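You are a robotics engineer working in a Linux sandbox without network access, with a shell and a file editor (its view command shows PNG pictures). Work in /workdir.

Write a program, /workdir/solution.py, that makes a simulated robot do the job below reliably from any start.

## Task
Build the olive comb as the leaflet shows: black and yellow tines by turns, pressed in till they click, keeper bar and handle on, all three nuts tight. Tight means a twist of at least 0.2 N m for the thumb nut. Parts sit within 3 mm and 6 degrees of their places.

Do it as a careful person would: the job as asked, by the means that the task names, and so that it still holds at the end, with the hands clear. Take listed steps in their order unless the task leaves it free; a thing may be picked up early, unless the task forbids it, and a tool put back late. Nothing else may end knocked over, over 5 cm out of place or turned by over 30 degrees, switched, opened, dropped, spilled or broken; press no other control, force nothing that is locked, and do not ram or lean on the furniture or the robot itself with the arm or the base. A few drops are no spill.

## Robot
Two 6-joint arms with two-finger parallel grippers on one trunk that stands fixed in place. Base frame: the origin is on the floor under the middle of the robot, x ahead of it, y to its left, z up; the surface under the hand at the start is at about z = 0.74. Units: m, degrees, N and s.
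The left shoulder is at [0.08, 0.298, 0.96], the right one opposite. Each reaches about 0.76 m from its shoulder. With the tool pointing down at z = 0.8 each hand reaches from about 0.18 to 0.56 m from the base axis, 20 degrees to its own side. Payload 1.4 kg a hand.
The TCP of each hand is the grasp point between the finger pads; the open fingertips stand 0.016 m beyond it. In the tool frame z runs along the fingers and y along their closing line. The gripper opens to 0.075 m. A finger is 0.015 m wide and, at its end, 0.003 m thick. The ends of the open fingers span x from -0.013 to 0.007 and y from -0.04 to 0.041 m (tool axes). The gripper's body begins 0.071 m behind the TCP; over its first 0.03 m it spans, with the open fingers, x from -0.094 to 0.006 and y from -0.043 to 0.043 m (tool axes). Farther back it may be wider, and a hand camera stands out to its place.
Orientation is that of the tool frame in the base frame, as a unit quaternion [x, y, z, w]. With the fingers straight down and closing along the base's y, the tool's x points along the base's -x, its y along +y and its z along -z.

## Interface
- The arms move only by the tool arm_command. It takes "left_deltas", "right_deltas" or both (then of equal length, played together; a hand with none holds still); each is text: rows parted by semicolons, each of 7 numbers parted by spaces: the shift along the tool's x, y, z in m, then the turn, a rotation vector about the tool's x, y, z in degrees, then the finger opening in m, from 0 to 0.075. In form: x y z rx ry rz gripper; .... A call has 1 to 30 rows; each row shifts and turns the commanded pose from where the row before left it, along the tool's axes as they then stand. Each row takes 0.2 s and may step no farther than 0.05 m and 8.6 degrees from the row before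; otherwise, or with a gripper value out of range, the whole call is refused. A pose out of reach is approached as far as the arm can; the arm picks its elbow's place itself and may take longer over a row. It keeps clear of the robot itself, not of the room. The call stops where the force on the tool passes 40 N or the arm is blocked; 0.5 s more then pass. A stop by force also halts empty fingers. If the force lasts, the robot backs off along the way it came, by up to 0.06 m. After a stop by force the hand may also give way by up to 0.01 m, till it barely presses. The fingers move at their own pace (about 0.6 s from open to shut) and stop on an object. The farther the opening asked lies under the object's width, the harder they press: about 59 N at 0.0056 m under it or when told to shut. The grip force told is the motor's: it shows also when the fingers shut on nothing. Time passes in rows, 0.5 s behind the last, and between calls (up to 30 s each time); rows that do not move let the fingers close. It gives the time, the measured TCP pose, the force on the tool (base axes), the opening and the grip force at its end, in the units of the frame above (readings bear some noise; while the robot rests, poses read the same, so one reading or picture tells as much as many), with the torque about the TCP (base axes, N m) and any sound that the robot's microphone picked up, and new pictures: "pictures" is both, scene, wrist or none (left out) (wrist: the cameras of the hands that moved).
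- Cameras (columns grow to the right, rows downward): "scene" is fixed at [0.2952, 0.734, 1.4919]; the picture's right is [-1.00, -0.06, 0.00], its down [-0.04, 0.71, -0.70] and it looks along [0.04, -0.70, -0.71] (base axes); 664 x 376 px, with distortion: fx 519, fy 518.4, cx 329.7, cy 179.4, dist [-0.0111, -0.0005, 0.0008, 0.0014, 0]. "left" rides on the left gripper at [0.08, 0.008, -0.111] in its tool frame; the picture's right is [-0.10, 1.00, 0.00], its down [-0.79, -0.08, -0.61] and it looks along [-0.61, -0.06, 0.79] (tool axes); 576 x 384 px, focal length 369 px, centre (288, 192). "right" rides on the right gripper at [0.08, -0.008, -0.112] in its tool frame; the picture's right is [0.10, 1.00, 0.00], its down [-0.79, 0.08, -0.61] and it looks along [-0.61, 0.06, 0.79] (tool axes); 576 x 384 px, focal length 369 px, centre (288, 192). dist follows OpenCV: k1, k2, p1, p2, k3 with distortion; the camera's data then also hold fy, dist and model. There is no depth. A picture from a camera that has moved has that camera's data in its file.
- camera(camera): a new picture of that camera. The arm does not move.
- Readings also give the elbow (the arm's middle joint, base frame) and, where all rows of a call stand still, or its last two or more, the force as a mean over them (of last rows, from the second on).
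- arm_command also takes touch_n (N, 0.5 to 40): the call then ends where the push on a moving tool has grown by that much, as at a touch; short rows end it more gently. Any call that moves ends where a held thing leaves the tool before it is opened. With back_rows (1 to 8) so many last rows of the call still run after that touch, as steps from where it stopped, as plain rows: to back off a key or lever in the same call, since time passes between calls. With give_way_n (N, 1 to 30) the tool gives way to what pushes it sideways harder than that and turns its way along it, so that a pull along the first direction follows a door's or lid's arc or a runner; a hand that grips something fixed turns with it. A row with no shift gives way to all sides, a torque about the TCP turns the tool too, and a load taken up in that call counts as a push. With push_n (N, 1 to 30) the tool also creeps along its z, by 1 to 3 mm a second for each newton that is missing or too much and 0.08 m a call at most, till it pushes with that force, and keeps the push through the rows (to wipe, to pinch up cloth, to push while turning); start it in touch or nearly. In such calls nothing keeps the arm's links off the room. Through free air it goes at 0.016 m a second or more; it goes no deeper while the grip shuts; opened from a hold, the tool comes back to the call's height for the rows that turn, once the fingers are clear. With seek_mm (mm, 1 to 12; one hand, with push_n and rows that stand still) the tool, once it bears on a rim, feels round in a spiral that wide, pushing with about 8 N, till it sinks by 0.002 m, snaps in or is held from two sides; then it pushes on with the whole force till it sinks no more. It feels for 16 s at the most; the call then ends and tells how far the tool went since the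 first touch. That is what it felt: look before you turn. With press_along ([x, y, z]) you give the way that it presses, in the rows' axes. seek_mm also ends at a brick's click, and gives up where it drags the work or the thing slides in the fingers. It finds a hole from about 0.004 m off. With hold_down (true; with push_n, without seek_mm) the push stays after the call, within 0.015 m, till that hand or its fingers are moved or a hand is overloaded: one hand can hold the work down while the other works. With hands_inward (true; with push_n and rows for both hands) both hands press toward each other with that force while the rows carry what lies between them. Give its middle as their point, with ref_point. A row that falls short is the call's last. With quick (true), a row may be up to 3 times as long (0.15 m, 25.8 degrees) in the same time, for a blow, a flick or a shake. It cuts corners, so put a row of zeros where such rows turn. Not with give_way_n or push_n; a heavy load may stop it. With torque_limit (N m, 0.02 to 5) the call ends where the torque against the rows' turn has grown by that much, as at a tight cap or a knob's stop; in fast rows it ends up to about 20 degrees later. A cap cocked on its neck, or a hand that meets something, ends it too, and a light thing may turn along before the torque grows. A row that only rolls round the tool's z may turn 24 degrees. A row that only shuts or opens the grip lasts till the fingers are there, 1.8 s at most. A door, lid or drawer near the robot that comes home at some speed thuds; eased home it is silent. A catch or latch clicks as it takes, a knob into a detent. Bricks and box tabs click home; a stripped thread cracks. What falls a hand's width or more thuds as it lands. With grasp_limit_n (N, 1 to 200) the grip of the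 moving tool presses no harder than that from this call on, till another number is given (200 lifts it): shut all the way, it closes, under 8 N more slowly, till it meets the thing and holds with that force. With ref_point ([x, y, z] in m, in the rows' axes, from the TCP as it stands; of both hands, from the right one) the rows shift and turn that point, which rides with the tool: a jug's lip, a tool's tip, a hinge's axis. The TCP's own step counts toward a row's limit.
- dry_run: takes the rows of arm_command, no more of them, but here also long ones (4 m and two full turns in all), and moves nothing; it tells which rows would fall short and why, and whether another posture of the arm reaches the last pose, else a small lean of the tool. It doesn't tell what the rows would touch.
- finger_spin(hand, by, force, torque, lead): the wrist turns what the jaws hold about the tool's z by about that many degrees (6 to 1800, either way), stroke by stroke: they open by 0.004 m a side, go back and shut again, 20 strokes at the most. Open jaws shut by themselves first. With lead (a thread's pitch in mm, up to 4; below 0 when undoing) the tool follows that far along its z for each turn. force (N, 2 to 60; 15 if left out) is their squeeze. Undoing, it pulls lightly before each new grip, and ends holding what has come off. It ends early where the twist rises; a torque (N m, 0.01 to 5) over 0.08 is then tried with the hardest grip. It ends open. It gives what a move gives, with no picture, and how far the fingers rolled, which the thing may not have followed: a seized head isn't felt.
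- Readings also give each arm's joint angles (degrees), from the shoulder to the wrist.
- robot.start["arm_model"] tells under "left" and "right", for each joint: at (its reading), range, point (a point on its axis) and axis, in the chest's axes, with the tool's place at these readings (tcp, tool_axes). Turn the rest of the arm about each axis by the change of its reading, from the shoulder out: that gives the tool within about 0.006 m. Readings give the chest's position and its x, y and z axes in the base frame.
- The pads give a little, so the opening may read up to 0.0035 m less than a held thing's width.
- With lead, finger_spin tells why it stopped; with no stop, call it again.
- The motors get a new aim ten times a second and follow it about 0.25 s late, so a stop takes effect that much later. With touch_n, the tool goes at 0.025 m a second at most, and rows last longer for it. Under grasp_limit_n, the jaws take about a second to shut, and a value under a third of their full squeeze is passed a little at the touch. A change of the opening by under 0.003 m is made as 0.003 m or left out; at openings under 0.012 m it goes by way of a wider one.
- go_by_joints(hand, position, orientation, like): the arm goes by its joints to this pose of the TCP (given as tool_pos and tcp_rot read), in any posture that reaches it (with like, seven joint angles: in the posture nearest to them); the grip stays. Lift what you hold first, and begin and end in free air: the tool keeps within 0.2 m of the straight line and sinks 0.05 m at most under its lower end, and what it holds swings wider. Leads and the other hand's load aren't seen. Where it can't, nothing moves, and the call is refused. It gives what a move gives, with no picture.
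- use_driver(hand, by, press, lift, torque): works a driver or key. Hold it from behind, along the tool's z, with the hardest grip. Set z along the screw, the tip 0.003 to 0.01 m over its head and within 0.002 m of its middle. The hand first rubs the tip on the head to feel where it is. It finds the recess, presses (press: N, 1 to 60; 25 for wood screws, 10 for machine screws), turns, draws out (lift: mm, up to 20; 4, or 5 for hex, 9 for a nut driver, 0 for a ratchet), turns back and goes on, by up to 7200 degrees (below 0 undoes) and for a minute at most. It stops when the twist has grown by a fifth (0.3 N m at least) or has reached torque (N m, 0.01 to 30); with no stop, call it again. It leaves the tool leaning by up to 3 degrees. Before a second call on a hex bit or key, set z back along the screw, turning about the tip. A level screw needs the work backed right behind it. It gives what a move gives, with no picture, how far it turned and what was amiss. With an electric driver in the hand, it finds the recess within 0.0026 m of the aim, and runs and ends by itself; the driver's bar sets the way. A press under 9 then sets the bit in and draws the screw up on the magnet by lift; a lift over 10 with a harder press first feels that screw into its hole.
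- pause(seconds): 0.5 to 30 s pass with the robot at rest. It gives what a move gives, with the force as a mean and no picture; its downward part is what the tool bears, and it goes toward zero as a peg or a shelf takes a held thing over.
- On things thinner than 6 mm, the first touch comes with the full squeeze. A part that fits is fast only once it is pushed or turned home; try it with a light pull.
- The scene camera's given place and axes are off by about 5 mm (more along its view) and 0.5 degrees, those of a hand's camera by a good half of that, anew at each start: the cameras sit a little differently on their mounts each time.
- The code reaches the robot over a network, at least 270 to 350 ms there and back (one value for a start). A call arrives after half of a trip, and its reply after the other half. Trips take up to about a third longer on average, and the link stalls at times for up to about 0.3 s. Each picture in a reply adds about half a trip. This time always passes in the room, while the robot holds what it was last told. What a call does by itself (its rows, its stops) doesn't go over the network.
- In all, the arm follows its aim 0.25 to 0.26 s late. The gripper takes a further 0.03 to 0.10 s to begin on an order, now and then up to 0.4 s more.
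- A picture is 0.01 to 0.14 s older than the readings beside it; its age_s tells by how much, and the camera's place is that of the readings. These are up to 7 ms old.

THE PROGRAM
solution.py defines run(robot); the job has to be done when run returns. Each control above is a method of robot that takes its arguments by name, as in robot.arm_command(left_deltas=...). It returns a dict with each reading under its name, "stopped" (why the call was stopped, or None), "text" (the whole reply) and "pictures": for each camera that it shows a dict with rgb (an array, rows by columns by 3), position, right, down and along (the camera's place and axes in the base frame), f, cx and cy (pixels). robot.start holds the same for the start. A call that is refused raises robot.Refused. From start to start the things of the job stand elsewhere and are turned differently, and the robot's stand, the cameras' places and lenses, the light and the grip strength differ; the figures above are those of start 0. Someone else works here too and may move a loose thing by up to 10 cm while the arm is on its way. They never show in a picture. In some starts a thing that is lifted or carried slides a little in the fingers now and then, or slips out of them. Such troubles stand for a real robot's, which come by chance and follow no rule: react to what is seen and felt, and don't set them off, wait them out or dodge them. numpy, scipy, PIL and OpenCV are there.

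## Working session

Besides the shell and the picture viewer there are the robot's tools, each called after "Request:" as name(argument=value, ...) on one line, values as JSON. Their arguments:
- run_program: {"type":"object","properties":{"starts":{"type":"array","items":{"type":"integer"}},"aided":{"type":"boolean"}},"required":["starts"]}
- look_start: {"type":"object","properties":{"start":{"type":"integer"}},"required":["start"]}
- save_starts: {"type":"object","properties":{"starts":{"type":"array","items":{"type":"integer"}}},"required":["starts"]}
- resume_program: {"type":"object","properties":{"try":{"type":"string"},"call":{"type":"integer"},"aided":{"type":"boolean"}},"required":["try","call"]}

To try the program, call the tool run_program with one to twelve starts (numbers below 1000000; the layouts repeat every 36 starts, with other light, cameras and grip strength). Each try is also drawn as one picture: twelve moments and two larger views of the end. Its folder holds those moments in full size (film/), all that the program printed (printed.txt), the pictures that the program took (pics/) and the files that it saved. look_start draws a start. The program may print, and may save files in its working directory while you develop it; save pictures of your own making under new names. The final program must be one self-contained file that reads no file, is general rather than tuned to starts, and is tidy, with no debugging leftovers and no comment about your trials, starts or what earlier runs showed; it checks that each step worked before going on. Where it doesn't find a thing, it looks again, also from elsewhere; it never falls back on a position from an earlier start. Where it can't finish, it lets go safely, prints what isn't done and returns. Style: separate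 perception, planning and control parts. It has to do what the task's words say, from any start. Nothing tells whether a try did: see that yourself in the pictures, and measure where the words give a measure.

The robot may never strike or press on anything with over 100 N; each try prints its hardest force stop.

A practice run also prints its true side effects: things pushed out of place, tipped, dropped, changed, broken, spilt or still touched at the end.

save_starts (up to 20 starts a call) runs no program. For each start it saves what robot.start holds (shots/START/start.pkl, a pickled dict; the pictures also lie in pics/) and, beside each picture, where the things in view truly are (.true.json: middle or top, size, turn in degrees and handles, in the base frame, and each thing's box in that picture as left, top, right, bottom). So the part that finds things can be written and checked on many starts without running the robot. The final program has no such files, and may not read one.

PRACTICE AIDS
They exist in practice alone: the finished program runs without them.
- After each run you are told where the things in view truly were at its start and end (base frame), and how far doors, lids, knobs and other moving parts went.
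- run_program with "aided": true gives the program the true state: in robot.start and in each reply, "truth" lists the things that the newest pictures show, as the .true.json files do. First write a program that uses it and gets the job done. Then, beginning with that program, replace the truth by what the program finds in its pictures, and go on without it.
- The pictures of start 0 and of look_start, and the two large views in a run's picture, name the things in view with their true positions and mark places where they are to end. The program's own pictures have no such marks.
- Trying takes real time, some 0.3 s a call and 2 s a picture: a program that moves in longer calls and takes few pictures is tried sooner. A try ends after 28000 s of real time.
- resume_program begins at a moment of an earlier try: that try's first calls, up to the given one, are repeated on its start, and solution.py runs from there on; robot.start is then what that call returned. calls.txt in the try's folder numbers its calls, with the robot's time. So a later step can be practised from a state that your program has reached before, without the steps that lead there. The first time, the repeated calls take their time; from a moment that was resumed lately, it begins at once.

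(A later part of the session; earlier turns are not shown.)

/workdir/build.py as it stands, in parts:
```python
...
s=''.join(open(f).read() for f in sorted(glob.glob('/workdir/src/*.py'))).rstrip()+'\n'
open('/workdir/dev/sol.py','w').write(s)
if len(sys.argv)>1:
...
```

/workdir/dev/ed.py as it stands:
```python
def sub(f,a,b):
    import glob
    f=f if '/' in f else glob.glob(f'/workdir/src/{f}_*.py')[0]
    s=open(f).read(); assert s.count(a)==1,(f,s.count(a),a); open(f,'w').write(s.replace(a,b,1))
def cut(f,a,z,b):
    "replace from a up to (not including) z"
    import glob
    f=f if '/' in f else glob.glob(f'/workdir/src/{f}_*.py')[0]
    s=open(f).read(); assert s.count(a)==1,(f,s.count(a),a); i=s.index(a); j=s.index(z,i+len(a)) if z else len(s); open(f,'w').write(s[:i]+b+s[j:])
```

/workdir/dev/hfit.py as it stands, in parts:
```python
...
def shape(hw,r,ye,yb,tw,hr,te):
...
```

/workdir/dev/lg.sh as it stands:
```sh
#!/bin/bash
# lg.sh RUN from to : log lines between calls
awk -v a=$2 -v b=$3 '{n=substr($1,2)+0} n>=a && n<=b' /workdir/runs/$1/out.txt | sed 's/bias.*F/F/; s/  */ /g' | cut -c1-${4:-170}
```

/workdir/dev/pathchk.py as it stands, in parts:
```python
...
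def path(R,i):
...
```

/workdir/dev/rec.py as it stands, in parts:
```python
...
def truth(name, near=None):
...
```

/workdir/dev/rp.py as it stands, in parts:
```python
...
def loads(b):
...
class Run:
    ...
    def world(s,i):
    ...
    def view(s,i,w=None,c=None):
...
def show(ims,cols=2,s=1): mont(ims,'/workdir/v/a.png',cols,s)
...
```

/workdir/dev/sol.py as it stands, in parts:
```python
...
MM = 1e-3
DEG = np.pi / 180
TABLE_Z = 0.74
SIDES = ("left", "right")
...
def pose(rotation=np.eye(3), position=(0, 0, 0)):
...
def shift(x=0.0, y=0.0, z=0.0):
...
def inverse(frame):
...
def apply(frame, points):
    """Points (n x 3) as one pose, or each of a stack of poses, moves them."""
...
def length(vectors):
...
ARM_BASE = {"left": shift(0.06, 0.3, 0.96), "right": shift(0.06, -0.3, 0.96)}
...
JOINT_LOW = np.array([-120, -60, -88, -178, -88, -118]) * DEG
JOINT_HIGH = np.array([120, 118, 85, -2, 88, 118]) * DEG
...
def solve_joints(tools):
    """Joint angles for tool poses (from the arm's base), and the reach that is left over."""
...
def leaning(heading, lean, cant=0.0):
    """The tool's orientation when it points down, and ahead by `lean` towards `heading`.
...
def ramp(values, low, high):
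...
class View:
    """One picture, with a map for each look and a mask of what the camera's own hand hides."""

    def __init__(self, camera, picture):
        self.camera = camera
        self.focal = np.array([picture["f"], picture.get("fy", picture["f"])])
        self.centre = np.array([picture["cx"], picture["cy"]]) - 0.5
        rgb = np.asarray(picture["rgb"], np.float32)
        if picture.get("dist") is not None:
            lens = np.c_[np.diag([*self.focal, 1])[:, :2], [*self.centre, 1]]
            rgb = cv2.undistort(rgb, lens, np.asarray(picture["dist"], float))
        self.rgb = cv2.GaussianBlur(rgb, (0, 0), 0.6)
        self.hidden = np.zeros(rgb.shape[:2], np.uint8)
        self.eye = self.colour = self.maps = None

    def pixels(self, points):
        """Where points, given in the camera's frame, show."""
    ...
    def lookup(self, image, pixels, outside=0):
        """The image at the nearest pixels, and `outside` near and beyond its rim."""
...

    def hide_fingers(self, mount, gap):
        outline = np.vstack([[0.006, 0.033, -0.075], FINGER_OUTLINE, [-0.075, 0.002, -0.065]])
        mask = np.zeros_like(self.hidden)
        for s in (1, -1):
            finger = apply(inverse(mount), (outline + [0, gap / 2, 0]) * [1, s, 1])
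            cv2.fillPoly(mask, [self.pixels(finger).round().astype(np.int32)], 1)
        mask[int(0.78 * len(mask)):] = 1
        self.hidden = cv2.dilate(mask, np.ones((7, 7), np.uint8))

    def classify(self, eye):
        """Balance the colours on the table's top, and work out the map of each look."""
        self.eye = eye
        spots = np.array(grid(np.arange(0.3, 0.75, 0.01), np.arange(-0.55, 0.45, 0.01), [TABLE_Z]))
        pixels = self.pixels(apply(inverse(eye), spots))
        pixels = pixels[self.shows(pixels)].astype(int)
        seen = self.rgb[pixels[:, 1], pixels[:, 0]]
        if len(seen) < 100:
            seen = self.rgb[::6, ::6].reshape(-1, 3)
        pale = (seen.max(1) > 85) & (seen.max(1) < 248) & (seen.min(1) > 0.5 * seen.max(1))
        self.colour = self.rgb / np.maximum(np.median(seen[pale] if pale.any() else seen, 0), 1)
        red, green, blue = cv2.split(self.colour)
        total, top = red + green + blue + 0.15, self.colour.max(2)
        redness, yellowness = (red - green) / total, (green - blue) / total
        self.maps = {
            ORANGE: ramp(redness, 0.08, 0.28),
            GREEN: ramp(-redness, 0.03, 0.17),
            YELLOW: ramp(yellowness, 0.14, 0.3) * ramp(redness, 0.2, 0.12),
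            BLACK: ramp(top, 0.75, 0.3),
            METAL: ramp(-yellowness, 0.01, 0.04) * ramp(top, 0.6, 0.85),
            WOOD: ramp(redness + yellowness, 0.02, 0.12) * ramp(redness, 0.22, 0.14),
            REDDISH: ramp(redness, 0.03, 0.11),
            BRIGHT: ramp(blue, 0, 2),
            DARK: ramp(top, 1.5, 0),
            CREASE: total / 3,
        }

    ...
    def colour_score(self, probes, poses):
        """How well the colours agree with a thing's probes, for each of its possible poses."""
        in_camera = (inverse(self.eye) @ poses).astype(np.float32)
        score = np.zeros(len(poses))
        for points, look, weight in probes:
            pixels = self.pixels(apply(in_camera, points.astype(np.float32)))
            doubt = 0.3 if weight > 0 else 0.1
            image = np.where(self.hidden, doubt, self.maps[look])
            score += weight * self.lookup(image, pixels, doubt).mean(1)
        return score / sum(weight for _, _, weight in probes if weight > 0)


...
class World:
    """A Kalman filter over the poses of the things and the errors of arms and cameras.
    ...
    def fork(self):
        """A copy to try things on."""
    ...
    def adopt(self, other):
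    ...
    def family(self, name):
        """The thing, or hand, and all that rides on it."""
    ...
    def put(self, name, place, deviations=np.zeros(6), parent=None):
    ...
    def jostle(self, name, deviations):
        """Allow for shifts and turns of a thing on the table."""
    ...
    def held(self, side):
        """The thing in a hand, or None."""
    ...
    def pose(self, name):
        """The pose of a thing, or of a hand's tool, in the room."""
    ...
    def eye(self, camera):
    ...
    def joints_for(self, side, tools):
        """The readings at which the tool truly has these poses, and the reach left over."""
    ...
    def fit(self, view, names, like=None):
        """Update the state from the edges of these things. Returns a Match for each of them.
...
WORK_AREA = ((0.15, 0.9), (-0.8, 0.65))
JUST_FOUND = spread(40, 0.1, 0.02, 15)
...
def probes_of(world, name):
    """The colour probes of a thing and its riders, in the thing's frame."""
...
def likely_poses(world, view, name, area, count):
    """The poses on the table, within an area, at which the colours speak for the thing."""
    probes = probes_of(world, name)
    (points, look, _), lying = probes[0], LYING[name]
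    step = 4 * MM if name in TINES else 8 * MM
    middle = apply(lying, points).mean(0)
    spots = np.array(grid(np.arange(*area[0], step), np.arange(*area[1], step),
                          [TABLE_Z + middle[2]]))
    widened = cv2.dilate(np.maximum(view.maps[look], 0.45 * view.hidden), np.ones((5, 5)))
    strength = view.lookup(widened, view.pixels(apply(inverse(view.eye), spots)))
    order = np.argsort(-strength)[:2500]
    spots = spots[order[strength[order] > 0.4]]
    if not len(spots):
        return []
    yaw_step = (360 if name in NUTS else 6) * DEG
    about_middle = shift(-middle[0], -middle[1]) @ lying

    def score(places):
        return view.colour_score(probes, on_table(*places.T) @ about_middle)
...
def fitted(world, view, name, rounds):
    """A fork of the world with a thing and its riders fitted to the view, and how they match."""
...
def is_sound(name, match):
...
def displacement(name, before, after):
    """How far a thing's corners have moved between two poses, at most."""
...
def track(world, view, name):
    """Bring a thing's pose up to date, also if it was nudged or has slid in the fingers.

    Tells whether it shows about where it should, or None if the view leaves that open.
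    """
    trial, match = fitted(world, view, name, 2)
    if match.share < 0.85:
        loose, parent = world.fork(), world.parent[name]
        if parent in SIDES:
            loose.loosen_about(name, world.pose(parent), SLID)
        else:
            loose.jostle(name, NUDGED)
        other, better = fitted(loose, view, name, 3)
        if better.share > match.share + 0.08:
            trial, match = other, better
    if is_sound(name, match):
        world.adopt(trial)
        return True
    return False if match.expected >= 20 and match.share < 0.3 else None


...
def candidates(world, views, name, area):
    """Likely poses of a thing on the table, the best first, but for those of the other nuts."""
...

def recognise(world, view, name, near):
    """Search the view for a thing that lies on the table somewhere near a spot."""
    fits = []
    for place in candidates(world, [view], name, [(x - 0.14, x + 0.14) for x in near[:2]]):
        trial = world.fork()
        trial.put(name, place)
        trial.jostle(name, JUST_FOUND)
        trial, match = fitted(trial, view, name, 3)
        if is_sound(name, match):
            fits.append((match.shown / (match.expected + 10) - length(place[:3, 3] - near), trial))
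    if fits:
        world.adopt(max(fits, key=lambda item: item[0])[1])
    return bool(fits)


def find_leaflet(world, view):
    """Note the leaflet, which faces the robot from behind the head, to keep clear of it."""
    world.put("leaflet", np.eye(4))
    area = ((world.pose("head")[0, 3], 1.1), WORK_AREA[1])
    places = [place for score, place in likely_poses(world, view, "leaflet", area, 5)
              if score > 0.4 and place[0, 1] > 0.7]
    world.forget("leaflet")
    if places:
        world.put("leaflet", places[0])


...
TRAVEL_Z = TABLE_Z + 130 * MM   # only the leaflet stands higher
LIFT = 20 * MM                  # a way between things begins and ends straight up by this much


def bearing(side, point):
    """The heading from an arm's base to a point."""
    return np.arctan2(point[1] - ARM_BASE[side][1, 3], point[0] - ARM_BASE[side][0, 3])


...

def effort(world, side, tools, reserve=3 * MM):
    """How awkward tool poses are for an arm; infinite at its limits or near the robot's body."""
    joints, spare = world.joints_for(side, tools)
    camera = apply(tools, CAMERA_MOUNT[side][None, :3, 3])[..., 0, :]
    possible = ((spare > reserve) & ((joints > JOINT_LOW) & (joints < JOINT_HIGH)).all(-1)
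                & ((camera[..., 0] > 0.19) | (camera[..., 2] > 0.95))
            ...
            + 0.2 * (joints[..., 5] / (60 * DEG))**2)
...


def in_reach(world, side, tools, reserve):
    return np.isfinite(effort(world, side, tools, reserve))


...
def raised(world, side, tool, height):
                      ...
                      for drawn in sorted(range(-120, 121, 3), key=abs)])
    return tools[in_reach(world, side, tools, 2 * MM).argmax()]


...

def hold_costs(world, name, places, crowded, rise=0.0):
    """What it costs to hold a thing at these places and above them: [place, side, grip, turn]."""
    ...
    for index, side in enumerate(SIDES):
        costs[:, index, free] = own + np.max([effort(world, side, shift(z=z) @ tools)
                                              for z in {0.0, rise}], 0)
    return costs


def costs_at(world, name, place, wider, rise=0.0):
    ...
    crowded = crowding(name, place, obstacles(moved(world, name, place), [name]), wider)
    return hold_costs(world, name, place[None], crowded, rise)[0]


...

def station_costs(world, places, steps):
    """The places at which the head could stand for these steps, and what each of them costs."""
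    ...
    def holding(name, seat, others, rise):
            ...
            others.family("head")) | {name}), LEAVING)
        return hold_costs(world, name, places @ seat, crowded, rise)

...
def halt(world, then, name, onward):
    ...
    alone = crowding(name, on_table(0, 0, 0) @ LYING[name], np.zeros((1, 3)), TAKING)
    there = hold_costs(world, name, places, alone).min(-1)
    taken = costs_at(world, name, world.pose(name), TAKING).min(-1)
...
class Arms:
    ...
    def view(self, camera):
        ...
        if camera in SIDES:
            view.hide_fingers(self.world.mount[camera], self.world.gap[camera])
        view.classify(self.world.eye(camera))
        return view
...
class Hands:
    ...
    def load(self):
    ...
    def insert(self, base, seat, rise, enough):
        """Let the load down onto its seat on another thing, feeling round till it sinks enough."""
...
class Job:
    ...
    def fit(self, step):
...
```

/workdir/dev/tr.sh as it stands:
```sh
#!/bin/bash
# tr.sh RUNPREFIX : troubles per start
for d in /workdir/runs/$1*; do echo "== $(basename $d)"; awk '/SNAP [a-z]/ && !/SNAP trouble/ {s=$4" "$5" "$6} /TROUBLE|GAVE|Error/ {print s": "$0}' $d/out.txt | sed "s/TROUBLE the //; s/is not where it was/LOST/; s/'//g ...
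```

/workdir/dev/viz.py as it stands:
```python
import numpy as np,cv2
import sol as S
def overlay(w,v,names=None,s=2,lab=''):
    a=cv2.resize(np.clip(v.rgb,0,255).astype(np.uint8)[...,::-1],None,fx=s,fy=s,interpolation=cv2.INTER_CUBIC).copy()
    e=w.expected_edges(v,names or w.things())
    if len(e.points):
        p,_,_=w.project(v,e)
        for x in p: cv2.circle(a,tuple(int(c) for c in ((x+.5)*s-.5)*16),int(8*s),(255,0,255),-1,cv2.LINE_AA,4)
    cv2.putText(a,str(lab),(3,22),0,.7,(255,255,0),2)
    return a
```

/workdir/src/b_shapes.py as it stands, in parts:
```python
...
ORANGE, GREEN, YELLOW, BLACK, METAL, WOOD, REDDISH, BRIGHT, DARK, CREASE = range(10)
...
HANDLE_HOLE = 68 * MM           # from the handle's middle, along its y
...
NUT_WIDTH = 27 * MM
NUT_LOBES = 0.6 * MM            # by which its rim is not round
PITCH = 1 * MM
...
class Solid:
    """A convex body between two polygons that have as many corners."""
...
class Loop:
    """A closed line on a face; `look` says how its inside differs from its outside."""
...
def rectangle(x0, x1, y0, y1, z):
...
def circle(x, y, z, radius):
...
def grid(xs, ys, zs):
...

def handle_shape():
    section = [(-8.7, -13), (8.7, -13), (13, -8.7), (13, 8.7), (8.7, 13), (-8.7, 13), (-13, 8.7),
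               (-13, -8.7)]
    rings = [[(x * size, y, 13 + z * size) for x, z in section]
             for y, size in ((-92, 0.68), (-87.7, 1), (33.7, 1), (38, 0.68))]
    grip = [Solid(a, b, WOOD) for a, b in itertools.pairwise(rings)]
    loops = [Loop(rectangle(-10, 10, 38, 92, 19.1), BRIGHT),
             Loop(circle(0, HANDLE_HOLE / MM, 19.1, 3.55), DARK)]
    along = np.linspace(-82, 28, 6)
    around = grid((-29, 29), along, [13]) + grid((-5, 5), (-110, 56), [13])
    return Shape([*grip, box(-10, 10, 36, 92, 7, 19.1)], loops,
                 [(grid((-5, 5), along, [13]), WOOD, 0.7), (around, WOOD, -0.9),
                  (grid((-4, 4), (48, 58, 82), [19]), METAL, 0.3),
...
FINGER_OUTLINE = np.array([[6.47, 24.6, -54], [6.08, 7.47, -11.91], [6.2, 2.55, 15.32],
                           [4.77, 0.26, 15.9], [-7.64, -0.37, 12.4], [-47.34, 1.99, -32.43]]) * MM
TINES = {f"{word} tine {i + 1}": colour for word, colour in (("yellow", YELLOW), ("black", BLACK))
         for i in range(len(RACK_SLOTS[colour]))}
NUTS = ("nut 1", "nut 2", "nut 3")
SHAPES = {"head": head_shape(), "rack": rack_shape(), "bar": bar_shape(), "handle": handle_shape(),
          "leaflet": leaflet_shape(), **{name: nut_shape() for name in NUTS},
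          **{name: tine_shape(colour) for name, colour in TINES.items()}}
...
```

```bash
cd /workdir && export OMP_NUM_THREADS=1 && bash dev/tr.sh 015 | cut -c1-150 | awk '{k=$0; sub(/\[[0-9 ]*\]/,"",k); if(k!=p)print; p=k}' | head -90
```

```text
== 015_start36
yellow tine 3: [136 358] yellow tine 3 does not click [fit]
yellow tine 2: [227 609] yellow tine 2 does not click [fit]
nut 2 : [704 1730] left arm was stopped on its way [tighten, aim, reach_for, travel]
nut 2 : [706 1741] head LOST [tighten, aim, reach_for, make_sure, glance]
handle  : [762 1879] handle cannot be brought to its place [plan_arrangement, plan_arrangement]
handle  : [762 1879] GAVE UP the handle cannot be brought to its place
== 015_start37
nut 2 : [270 644] nut 2 LOST [fit, take, reach_for, glance]
handle  : [614 1441] handle does not go onto its seat [fit, insert]
nut 1 : [793 1883] right arm was stopped on its way [tighten, aim, reach_for, travel]
== 015_start38
handle  : [517 1357] head LOST [fit, insert, make_sure, find_again, find]
handle  : [698 1905] GAVE UP the head LOST
== 015_start39
yellow tine 5: [84 225] yellow tine 5 does not click [fit]
bar  : [452 1043] bar does not go onto its seat [fit, insert]
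nut 2 : [570 1348] head LOST [tighten, stroke]
nut 1 : [738 1782] head LOST [tighten, aim, reach_for, make_sure, glance]
nut 1 : [743 1808] right arm was stopped on its way [tighten, aim, reach_for, travel]
nut 1 : [761 1878] GAVE UP the right arm was stopped on its way
== 015_start40
yellow tine 5: [96 257] yellow tine 5 does not click [fit]
nut 3 : [309 782] nut 3 LOST [fit, take, reach_for, glance]
handle  : [651 1603] handle does not go onto its seat [fit, insert]
== 015_start41
handle  : [552 1404] head LOST [fit, insert, make_sure, find_again, find]
handle  : [657 1787] GAVE UP the head LOST
== 015_start42
yellow tine 5: [72 204] nut 3 LOST [move, take, reach_for]
yellow tine 5: [118 385] head LOST [move, take, reach_for, make_sure, glance]
yellow tine 5: [134 438] rack LOST [fit, take, reach_for, make_sure, glance]
yellow tine 5: [134 438] GAVE UP the rack LOST
== 015_start43
nut 1 : [401 1045] nut 1 LOST [fit, take, reach_for, make_sure, glance]
handle  : [578 1526] head LOST [fit, insert, make_sure, find_again, find]
handle  : [593 1578] place of the handle is out of reach [fit, insert, best_turn]
handle  : [600 1612] head LOST [move, take, reach_for, make_sure, glance]
handle  : [624 1703] head LOST [move, take]
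handle  : [648 1791] head LOST [move, take, reach_for, make_sure, glance]
handle  : [657 1826] head LOST [move, take]
handle  : [657 1826] GAVE UP the head LOST
== 015_start44
nut 1 : [458 1104] nut 1 cannot be turned where it is [tighten, aim]
handle  : [601 1501] handle LOST [fit, take, reach_for, make_sure, glance]
handle  : [726 1740] handle does not go onto its seat [fit, insert]
handle  : [734 1767] handle LOST [fit, take, reach_for, make_sure]
nut 3 : [760 1832] nut 3 LOST [fit, take, reach_for, glance]
== 015_start45
nut 3 : [506 1271] right arm cannot go where it should [tighten, aim, reach_for, travel, check]
nut 3 : [506 1271] GAVE UP the right arm cannot go where it should
== 015_start46
nut 2 : [458 1176] head LOST [tighten, aim, reach_for]
nut 2 : [505 1293] head LOST [tighten, aim, reach_for, make_sure]
nut 2 : [507 1297] nut 2 cannot be brought to its place [plan_arrangement, plan_arrangement]
nut 2 : [507 1297] GAVE UP the nut 2 cannot be brought to its place
== 015_start47
black tine 1: [224 582] left arm was stopped on its way [fit, take, reach_for, travel]
black tine 1: [233 616] head LOST [fit, insert, make_sure, glance]
nut 1 : [315 781] right arm was stopped on its way [fit, insert, travel]
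nut 1 : [653 1340] nut 1 does not go onto its seat [fit, insert]
nut 1 : [706 1440] right arm was stopped on its way [fit, insert, travel]
nut 1 : [738 1539] GAVE UP the right arm was stopped on its way
```

```bash
cd /workdir && export OMP_NUM_THREADS=1 && cat > dev/someone.py <<'E'
from rp import *
for d in sorted(glob.glob(f'/workdir/runs/{sys.argv[1]}*')):
    R=Run(os.path.basename(d));out=[];bad={}
    for i in R.P[1:]:
        w=World.__new__(World);w.__dict__.update(loads(zlib.decompress(R.L[i][2]['world'])))
        if w.table is None: continue
        for t in R.L[i][2]['truth']:
            names={'comb head':['head'],'keeper bar':['bar'],'comb handle':['handle'],'thumb nut':NUTS}.get(t['name'],list(TINES))
            e,n=min((length((w.pose(n)@shift(y=-.035*(n=='head')))[:2,3]-t['centre'][:2]),n) for n in names)
            k=t['name']
            if e>.035 and i-bad.get(k,-99)>60: out.append(f"{i}:{k.split()[1]} {e*1e3:.0f}")
            if e>.035: bad[k]=i
    print(d[-2:],*out,sep=' | ')
E
cd dev; python someone.py 015; python - <<'E'
from rp import *
R=Run('015_start38');w,v=R.view(496);a=overlay(w,v,['head'],1,'38');print(track(w.fork(),v,'head'),v.colour_score(probes_of(w,'head'),w.pose('head')[None]),[(round(s,2)) for s,p in likely_poses(w,v,'head',WORK_AREA,3)])
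for m in w.family('head'): print(m,v.colour_score(SHAPES[m].probes,w.pose(m)[None]),end=' ')
show([a,cv2.cvtColor((v.maps[METAL]*255).astype(np.uint8),cv2.COLOR_GRAY2BGR)],2,1)
E
```

```text
36 | 736:head 73 | 758:bar 52 | 758:tine 44 | 758:tine 37 | 758:nut 103
37 | 270:nut 72
38 | 509:board 235 | 515:comb 417
39 | 572:tine 36 | 572:nut 44
40 | 309:nut 53
41 | 401:tine 45 | 401:tine 51 | 404:comb 397 | 409:board 102 | 537:board 103 | 544:comb 396
42
43 | 399:head 43 | 399:bar 39 | 399:tine 46 | 399:tine 39 | 401:nut 87 | 600:head 80
44 | 436:tine 39 | 436:tine 37 | 470:handle 91 | 585:head 37 | 585:bar 38 | 585:tine 74 | 585:tine 67 | 585:nut 91
45
46 | 503:head 62 | 503:bar 60 | 503:tine 100 | 503:tine 92 | 503:nut 122
47
True [0.65] [np.float64(0.34), np.float64(0.3), np.float64(0.3)]
head [0.31] bar [0.52] nut 1 [1.] nut 2 [1.] yellow tine 1 [0.83] yellow tine 2 [0.] yellow tine 3 [0.] yellow tine 4 [0.83] yellow tine 5 [0.83] black tine 1 [0.83] black tine 2 [0.83] black tine 3 [0.] black tine 4 [0.] black tine 5 [1.] black tine 6 [1.] 
```

View /workdir/v/a.png

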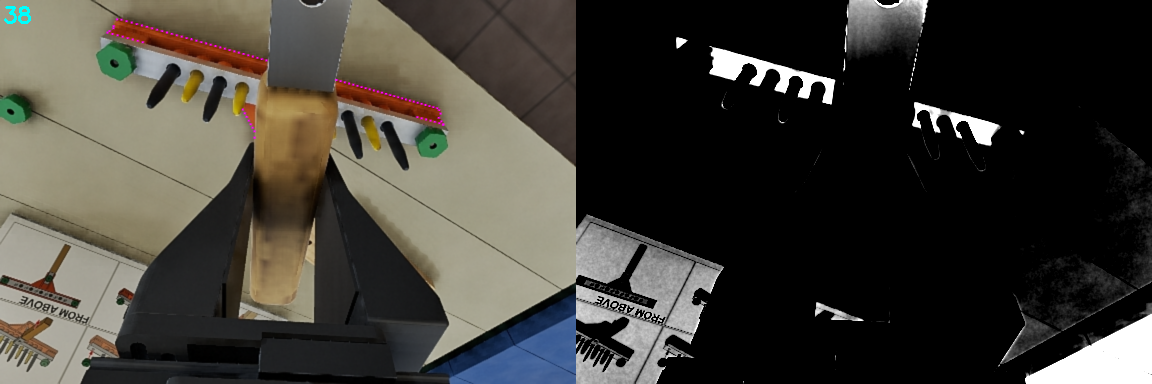

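```bash
cd /workdir && export OMP_NUM_THREADS=1 && cat > /tmp/e2.py <<'E'
import sys;sys.path.insert(0,'/workdir/dev')
from ed import *
cut('b','def handle_shape():','    along = np.linspace(-82, 28, 6)','''def handle_shape():
    """A rounded wooden grip, and a flat tang along +y."""
    def ring(y, size):
        quarter = np.array([13 + 6.6j, 11.3 + 11.3j, 6.6 + 13j])
        return [(c.real, y, 13 + c.imag) for i in range(4) for c in size * quarter * 1j**i]

    rings = [ring(*at) for at in ((-92.7, 0.62), (-91, 0.86), (-86.3, 1), (32.4, 1), (37.1, 0.86),
                                  (38.8, 0.62))]
    grip = [Solid(a, b, WOOD) for a, b in itertools.pairwise(rings)]
    loops = [Loop(rectangle(-10, 10, 38, 91.8, 19.1), CREASE),
             Loop(circle(0, HANDLE_HOLE / MM, 19.1, 3.75), DARK)]
''')
sub('b','NUT_LOBES = 0.6 * MM ','NUT_LOBES = 0.8 * MM ')

# masks
sub('c','''    """One picture, with a map for each look and a mask of what the camera's own hand hides."""''','''    """One picture, with a map for each look, and masks of what the camera's own hand hides and of
    what hand and load cover."""''')
sub('c','''        self.hidden = np.zeros(rgb.shape[:2], np.uint8)
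''','''        self.hidden, self.covered = np.zeros((2, *rgb.shape[:2]), np.uint8)
''')
cut('c','    def hide_fingers(','    def classify','''    def paint(self, mask, polygon):
        cv2.fillPoly(mask, [self.pixels(polygon).clip(-5000, 5000).round().astype(np.int32)], 1)

    def hide_fingers(self, mount, gap):
        finger = np.vstack([[0.006, 0.033, -0.075], FINGER_OUTLINE, [-0.075, 0.002, -0.065]])
        slides = np.array(rectangle(7, -200, -100, 100, -61)) * MM
        for polygon in (*((finger + [0, gap / 2, 0]) * [1, s, 1] for s in (1, -1)), slides):
            self.paint(self.hidden, apply(inverse(mount), polygon))
        self.hidden = cv2.dilate(self.hidden, np.ones((7, 7), np.uint8))
        self.covered |= self.hidden

    def cover(self, shape, in_camera):
        for solid in shape.solids:
            corners = apply(in_camera, solid.corners)
            rim = cv2.convexHull(self.pixels(corners).astype(np.float32), returnPoints=False)
            self.paint(self.covered, corners[rim.ravel()])

''')
sub('c','image = np.where(self.hidden, doubt','image = np.where(self.covered, doubt')
cut('c','    spots = np.array(grid(np.arange(*area[0], step)','    order = np.argsort(-strength)','''    xs, ys = (np.arange(*span, step) for span in area)
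    spots = np.array(grid(xs, ys, [TABLE_Z + middle[2]]))
    widened = cv2.dilate(np.maximum(view.maps[look], 0.45 * view.covered), np.ones((5, 5)))
    strength = view.lookup(widened, view.pixels(apply(inverse(view.eye), spots)))
    if "bar" in world.family(name)[1:]:     # the bar hides the head's middle
        strength = cv2.dilate(strength.reshape(len(xs), -1), np.ones((9, 9))).ravel()
''')
sub('c','if better.share > match.share + 0.08:','if better.share > match.share + 0.12 and better.shown > match.shown + 8:')
cut('c','def recognise(','def find_leaflet','''def recognise(world, view, name, near, unmoved=False):
    """Search the view for a thing that lies on the table somewhere near a pose.

    If it is known to be unmoved, the place where it shows tells what the arm is off by.
    """
    fits = []
    for place in candidates(world, [view], name, [(x - 0.14, x + 0.14) for x in near[:2, 3]]):
        trial = world.fork()
        trial.put(name, place)
        trial.jostle(name, JUST_FOUND)
        trial, match = fitted(trial, view, name, 3)
        if is_sound(name, match):
            fits.append((match.shown / (match.expected + 10) - displacement(name, near, place) / 2,
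                         trial))
    if not fits:
        return False
    best = max(fits, key=lambda item: item[0])[1]
    if unmoved:
        world.fit(view, world.family(name), best)
    else:
        world.adopt(best)
    return True


''')
sub('f','''            view.hide_fingers(self.world.mount[camera], self.world.gap[camera])
''','''            mount, load = self.world.mount[camera], self.world.held(camera)
            view.hide_fingers(mount, self.world.gap[camera])
            if load:
                view.cover(SHAPES[load], inverse(mount) @ self.world.place[load])
''')
E
python /tmp/e2.py; python build.py; cat dev/viz.py; bash dev/lg.sh 015_start42 0 60 130 | grep -v travel
```

```text
import numpy as np,cv2
import sol as S
def overlay(w,v,names=None,s=2,lab=''):
    a=cv2.resize(np.clip(v.rgb,0,255).astype(np.uint8)[...,::-1],None,fx=s,fy=s,interpolation=cv2.INTER_CUBIC).copy()
    e=w.expected_edges(v,names or w.things())
    if len(e.points):
        p,_,_=w.project(v,e)
        for x in p: cv2.circle(a,tuple(int(c) for c in ((x+.5)*s-.5)*16),int(8*s),(255,0,255),-1,cv2.LINE_AA,4)
    cv2.putText(a,str(lab),(3,22),0,.7,(255,255,0),2)
    return a
[7 14] > find head (v) right
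[9 20] recognise right head True 398/426 392/424 393/422 [-11.4 7.3 0. ] [-0. -0. -2.4] arm [ 9.9 -4. 5. ]
[11 26] track right head True 319/386 315/385 [ 1.6 -1.8 -0. ] [0. 0. 1.3] arm [-1.6 0.6 -0.1]
[15 35] > find nut 1 (v None v v) right
[17 38] recognise right nut 1 True 25/25 25/25 [ 740.1 -329.3 740. ] [-0. -0. -0.] arm [ 0.1 0. -0.4]
[17 38] > find nut 2 (v None v v) right
[19 43] recognise right nut 2 True 31/31 [558.4 -88. 740. ] [ 0. 0. -0.] arm [ 0. -0. -0.]
[19 43] > find nut 3 (v None v v) right
[21 47] recognise right nut 3 True 26/26 [ 707.1 -441.4 740. ] [-0. 0. -0.] arm [ 0.2 -0.2 -0.4]
[21 47] > find handle (v None v v) right
[23 52] recognise right handle True 93/100 94/100 52/69 [ 514.8 -293.6 740. ] [ -0. 0. -136.4] arm [ 0.7 -0.8 -0.6]
[23 52] > find bar (v None v v) right
[25 59] recognise right bar True 304/305 305/305 266/305 [ 402.7 -292.4 740. ] [ -0. 0. -90.7] arm [0.2 0.3 0.4]
[25 59] > find rack (v None) left
[28 69] recognise left rack True 459/471 377/510 345/450 [456.8 263.5 740. ] [ 0. -0. -113.6] arm [-11.8 -0.4 1.5]
[30 75] track left rack True 434/444 [ 0.9 0.9 -0. ] [ 0. -0. 0.4] arm [-1. -0.6 -0.3]
[32 80] track left rack True 497/510 [ 3.6 1.7 -0. ] [ 0. -0. 0.8] arm [-2.3 -3.6 -0.1]
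[34 84] track left head None 263/466 267/466 [-0. 0. -0.] [0. 0. 0.] arm [0. 0. 0.]
[34 84] recognise left head True 402/474 399/471 395/468 [23.5 -1.2 0. ] [ 0. -0. -0.4] arm [ 1.5 -0.2 -1.3]
[34 84] SNAP surveyed
[34 84] SNAP yellow tine 5
[34 84] PLAN ((bar (0.571 -0.230 119)) (handle (0.521 -0.355 20)) (nut 1 (0.421 -0.430 0)) (nut 3 (0.446 -0.355 0)) (head (0.391 -
[34 84] > move bar (0.571 -0.230 119)
[34 84] > take bar (1 0 1)
[38 114] track right bar True 266/266 [ 0.2 -0. -0. ] [ 0. -0. 0.1] arm [0.2 0.5 0.3]
[40 118] track right bar True 251/251 [0.1 0.1 0. ] [-0. -0. -0.] arm [-0.3 0.3 0.2]
[41 120] > set_down (0.571 -0.230 119)
[43 127] glide r [ 570. -229. 756.] lean 6 miss [-2.3 -0.9 0.9] F [-1.3, -1.0, 0.7] gap 23.8
[43 127] > let_go None (0.571 -0.230 119)
[44 129] > find_again bar right
[46 136] recognise right bar True 258/258 258/258 258/258 [0.3 3.1 0. ] [-0. -0. -0.6] arm [-0. 0. -0.]
[46 136] > move handle (0.521 -0.355 20)
[46 136] > take handle (1 1 0)
[48 142] track right handle True 108/120 [-0.9 1.1 -0. ] [-0. 0. 0.3] arm [-0.1 -1.8 0.3]
[50 146] track right handle True 169/182 [ 0.2 0.4 -0. ] [ 0. -0. -0.1] arm [-0.5 1. 0.5]
[51 148] > set_down (0.521 -0.355 20)
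[54 158] glide r [ 514. -336. 759.] lean 0 miss [0.8 0.8 0.4] F [-7.5, -1.2, 1.0] gap 25.5
[54 158] > let_go None (0.521 -0.355 20)
[55 159] > find_again handle right
[57 166] recognise right handle True 79/83 79/83 42/71 [ 0. -2.3 -0. ] [ 0. -0. 0.1] arm [-0.3 -0.2 0.3]
[57 166] > move nut 1 (0.421 -0.430 0)
[57 166] > take nut 1 (1 7 1)
[59 172] track right nut 1 True 34/40 [ 0.2 -0.3 0. ] [-0. 0. 0.] arm [-0.2 -0.3 -1.2]
```

```bash
cd /workdir && export OMP_NUM_THREADS=1 && cat > /tmp/e3.py <<'E'
import sys;sys.path.insert(0,'/workdir/dev')
from ed import *
sub('d','''LIFT = 20 * MM                  # a way between things begins and ends straight up by this much
''','''LIFT = 20 * MM                  # a way between things begins and ends straight up by this much
PLINTH = np.array([0.182, 0.43, 0.867])     # the upper front corners of what the arms stand on
BULK = np.array([[-17, 0, -9], [-38, 0, -73], [80, 0, -115]]) * MM      # fingers, body, camera
OFF_PLINTH = np.array([44, 73, 23]) * MM
OFF_SHOULDER = np.array([150, 150, 110]) * MM
SCANT, AMPLE = 3 * MM, 16 * MM  # reserves of reach
''')
cut('d','def effort(','def in_reach','''def body_room(side, tools):
    """How much nearer to the robot's own body these tool poses may come."""
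    spots = apply(tools, BULK)
    return np.minimum(length((abs(spots) - PLINTH).clip(0)) - OFF_PLINTH,
                      length(spots[..., :2] - ARM_BASE[side][:2, 3]) - OFF_SHOULDER).min(-1)


def effort(world, side, tools, reserve):
    """How awkward tool poses are for an arm; infinite within a reserve of its limits."""
    joints, spare = world.joints_for(side, tools)
    spare = np.minimum(spare, body_room(side, tools))
    to_stops = np.minimum(joints - JOINT_LOW, JOINT_HIGH - joints).min(-1)
    cost = (3 * ramp(spare, 30 * MM, 0)**2 + 0.3 * (joints[..., 4] / (30 * DEG))**2
            + 0.2 * (joints[..., 5] / (60 * DEG))**2)
    return np.where((spare > reserve) & (to_stops > min(reserve / MM, 6) * DEG), cost, np.inf)


''')
sub('d','in_reach(world, side, tools, 2 * MM).argmax()','in_reach(world, side, tools, SCANT / 2).argmax()')

sub('e','def hold_costs(world, name, places, crowded, rise=0.0):','def hold_costs(world, name, places, crowded, reserve, rise=0.0):')
sub('e','''np.max([effort(world, side, shift(z=z) @ tools)
''','''np.max([effort(world, side, shift(z=z) @ tools, reserve)
''')
sub('e','return hold_costs(world, name, place[None], crowded, rise)[0]','return hold_costs(world, name, place[None], crowded, SCANT, rise)[0]')
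sub('e','def station_costs(world, places, steps):','def station_costs(world, places, steps, reserve):')
sub('e','return hold_costs(world, name, places @ seat, crowded, rise)','return hold_costs(world, name, places @ seat, crowded, reserve, rise)')
sub('e','there = hold_costs(world, name, places, alone).min(-1)','there = hold_costs(world, name, places, alone, AMPLE).min(-1)')
E
python /tmp/e3.py; python build.py; cat dev/t_plan.py; cat > /tmp/r.py <<'E'
import sys;sys.path.insert(0,'/workdir/dev')
from rp import *
for lean in (0,10,20,30,40,53):
  print(lean,[(r,int(solve_joints(shift(r,0,0.79-.96)@leaning(0,lean*DEG))[1]*1e3)) for r in (.3,.35,.4,.45,.5,.55,.6,.65,.7)])
E
python /tmp/r.py
```

```text
import sys,pickle,time,os;sys.path.insert(0,'/workdir');sys.path.insert(0,'/workdir/dev');os.chdir('/workdir')
from sol import *
import sol as S,tab
from mont import mont
np.set_printoptions(precision=2,suppress=True,linewidth=200)
LEAF=pickle.load(open('dev/leaf.pkl','rb'))
def tp(t):
    T=on_table(*t['centre'][:2],t['yaw']*DEG)
    return T@shift(y=.035) if t['name']=='comb head' else T
def mk(i):
    d=pickle.load(open(f'shots/{i}/start.pkl','rb'));w=World(d['pictures']['scene']);T=tab.truth(i)
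    for h in SIDES: w.read_arm(h,solve_joints(inverse(ARM_BASE[h])@parking(h))[0],.075)
    g=lambda n:[tp(t) for t in T if t['name']==n]
    w.put('head',g('comb head')[0]);w.put('bar',g('keeper bar')[0]);w.put('handle',g('comb handle')[0]);w.put('leaflet',LEAF[i])
    L=g('long tine');w.put('rack',on_table(*np.mean([t[:2,3] for t in L],0),yaw_of(L[0]))@shift(y=-.024))
    for c in (BLACK,YELLOW):
        for n,s in zip([n for n in TINES if TINES[n]==c],RACK_SLOTS[c]): w.put(n,s,parent='rack')
    N=g('thumb nut');rng=np.random.default_rng(i)
    for n,p in zip(NUTS,N): w.put(n,p)
    for n in NUTS[len(N):]:
        while True:
            p=shift(*rng.uniform(-.08,.02,1),*rng.uniform(-.12,.1,1))@N[0]
            if gaps(w,w.things(),p,footprint(n))>.03: w.put(n,p);break
    P=obstacles(w)[:-1,:2];w.table=(P.min(0),P.max(0))
    return w
def draw(ws,lab):
    a=np.full((300,400,3),255,np.uint8);px=lambda p:np.c_[200-(p[:,1]+.05)*330,300-(p[:,0]-.02)*330].astype(np.int32)
    cv2.rectangle(a,*map(tuple,px(np.array(ws[0].table))),(200,200,200),1)
    for k,w in enumerate(ws):
        for n in w.things():
            col={'head':(0,100,255),'bar':(120,120,120),'handle':(30,80,140),'rack':(100,200,220),'leaflet':(255,200,200)}.get(n,(0,160,0) if n in NUTS else (0,0,0))
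            for s in SHAPES[n].solids:
                h=cv2.convexHull(px(apply(w.pose(n),s.corners)))
                cv2.fillConvexPoly(a,h,col) if k==1 else cv2.polylines(a,[h],True,col if k==0 else (255,0,255) if n=='head' else col)
    for h in SIDES: cv2.circle(a,tuple(px(ARM_BASE[h][None,:3,3])[0]),4,(0,0,0),-1)
    cv2.putText(a,str(lab),(3,22),0,.7,(0,0,255),2);return a
if __name__=='__main__':
  ims=[]
  for i in eval(sys.argv[1]):
    w=mk(i);t0=time.time();steps=leaflet_steps(w);ws=[w.fork()];s=f'{i:2d}'
    try:
      for k,st in enumerate(steps):
        ok=lambda:plan_grip(w,st.name,w.pose('head')@st.seat,st.rise) and (st.name not in NUTS or plan_stroke(w,st.name,w.pose('head')@st.seat))
        if k==0 or st.name=='handle' or not ok():
            for n,p in plan_arrangement(w,steps[k:]):
                g=plan_grip(w,n,p);w.put(n,p);s+=' [%s %s%d %.2f,%.2f,%d]'%(n,'LR'[g[0]],g[1],p[0,3],p[1,3],yaw_of(p)/DEG)
            ws.append(w.fork())
        g=plan_grip(w,st.name,w.pose('head')@st.seat,st.rise)
        lean=lambda T:round(np.arccos(-T[2,2])/DEG)
        if k in(0,4,5,10) or k>10: s+=' %s%s%d'%(st.name[0],'LR'[g[0]],lean(GRIPS[st.name].tools[g[1],0]))
        if st.name in NUTS:
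            h,T,sp=plan_stroke(w,st.name,w.pose('head')@st.seat);s+='/%s%d:%d'%(h[0],lean(T),round(sp/DEG))
        w.put(st.name,st.seat,parent='head')
    except Trouble as e: s+=' FAIL '+str(e)
    print(s,'%.0fs'%(time.time()-t0),flush=True);ims.append(draw(ws,i))
  mont(ims,sys.argv[2] if len(sys.argv)>2 else 'v/a.png',5,.9)
0 [(0.3, 184), (0.35, 135), (0.4, 86), (0.45, 37), (0.5, -12), (0.55, -62), (0.6, -111), (0.65, -161), (0.7, -211)]
10 [(0.3, 225), (0.35, 176), (0.4, 127), (0.45, 78), (0.5, 28), (0.55, -20), (0.6, -70), (0.65, -119), (0.7, -169)]
20 [(0.3, 266), (0.35, 218), (0.4, 169), (0.45, 120), (0.5, 71), (0.55, 21), (0.6, -27), (0.65, -77), (0.7, -126)]
30 [(0.3, 309), (0.35, 261), (0.4, 212), (0.45, 163), (0.5, 113), (0.55, 64), (0.6, 14), (0.65, -35), (0.7, -84)]
40 [(0.3, 351), (0.35, 302), (0.4, 253), (0.45, 204), (0.5, 154), (0.55, 104), (0.6, 55), (0.65, 5), (0.7, -44)]
53 [(0.3, 401), (0.35, 351), (0.4, 301), (0.45, 251), (0.5, 201), (0.55, 151), (0.6, 101), (0.65, 51), (0.7, 1)]
```

```bash
cd /workdir && export OMP_NUM_THREADS=1 && ls shots | wc -l && cat > dev/farnuts.py <<'E'
from t_plan import *
rows=[]
for i in sorted(int(x) for x in os.listdir('shots') if x.isdigit()):
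    d=pickle.load(open(f'shots/{i}/start.pkl','rb'));w=World(d['pictures']['scene']);T=tab.truth(i)
    v=View('scene',d['pictures']['scene']);v.classify(w.eye('scene'))
    N=[np.array(t['centre'][:2]) for t in T if t['name']=='thumb nut']
    C=[p[:2,3] for p in candidates(w,[v],'nut 1',WORK_AREA)]
    N+=[c for c in C if all(length(c-n)>.03 for n in N)]
    rows.append((sorted([int(1e3*min(length(n-ARM_BASE[s][:2,3]) for s in SIDES)) for n in N])[::-1],i,max(N,key=lambda n:min(length(n-ARM_BASE[s][:2,3]) for s in SIDES)) if N else 0))
for r in sorted(rows,key=lambda r:r[0])[::-1][:16]: print(*r)
print([r[1] for r in rows if len(r[0])<3])
E
python dev/farnuts.py
```

```text
36Traceback (most recent call last):
  File "/workdir/dev/farnuts.py", line 7, in <module>
    C=[p[:2,3] for p in candidates(w,[v],'nut 1',WORK_AREA)]
                        ~~~~~~~~~~^^^^^^^^^^^^^^^^^^^^^^^^^
  File "/workdir/dev/sol.py", line 1074, in candidates
    for item in likely_poses(world, view, name, area, 3 + len(taken))]
                ~~~~~~~~~~~~^^^^^^^^^^^^^^^^^^^^^^^^^^^^^^^^^^^^^^^^^
  File "/workdir/dev/sol.py", line 986, in likely_poses
    probes = probes_of(world, name)
  File "/workdir/dev/sol.py", line 980, in probes_of
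    return [(apply(world.relative(member, name), points), look, weight)
                   ~~~~~~~~~~~~~~^^^^^^^^^^^^^^
  File "/workdir/dev/sol.py", line 795, in relative
    return inverse(self.pose(frame)) @ self.pose(name)
                   ~~~~~~~~~^^^^^^^
  File "/workdir/dev/sol.py", line 792, in pose
    return self.pose(self.parent[name]) @ self.place[name]
                     ~~~~~~~~~~~^^^^^^
KeyError: 'nut 1'
```

```bash
cd /workdir && export OMP_NUM_THREADS=1 && sed -i "s/    C=\[p/    w.put('nut 1',np.eye(4));C=[p/" dev/farnuts.py && python dev/farnuts.py
```

```text
[715, 580] 34 [ 0.77 -0.21]
[712, 676, 561] 24 [ 0.74 -0.52]
[705, 529, 363] 15 [ 0.76 -0.23]
[682, 615, 587, 558, 534] 31 [ 0.74 -0.33]
[680, 665, 592] 14 [ 0.73 -0.41]
[675, 607, 572] 30 [ 0.73 -0.31]
[672, 652, 537] 6 [ 0.73 -0.32]
[661, 661, 515] 29 [ 0.71 -0.2 ]
[654, 483, 462] 18 [ 0.71 -0.31]
[652, 515] 26 [ 0.69 -0.15]
[643, 619, 536] 8 [ 0.7  -0.26]
[627, 556, 552] 28 [ 0.69 -0.26]
[625, 602, 519] 32 [ 0.67 -0.42]
[624, 585, 463] 33 [ 0.68 -0.21]
[623, 612] 23 [ 0.68 -0.23]
[617, 577, 559] 9 [ 0.67 -0.22]
[0, 2, 7, 17, 22, 23, 26, 34]
```

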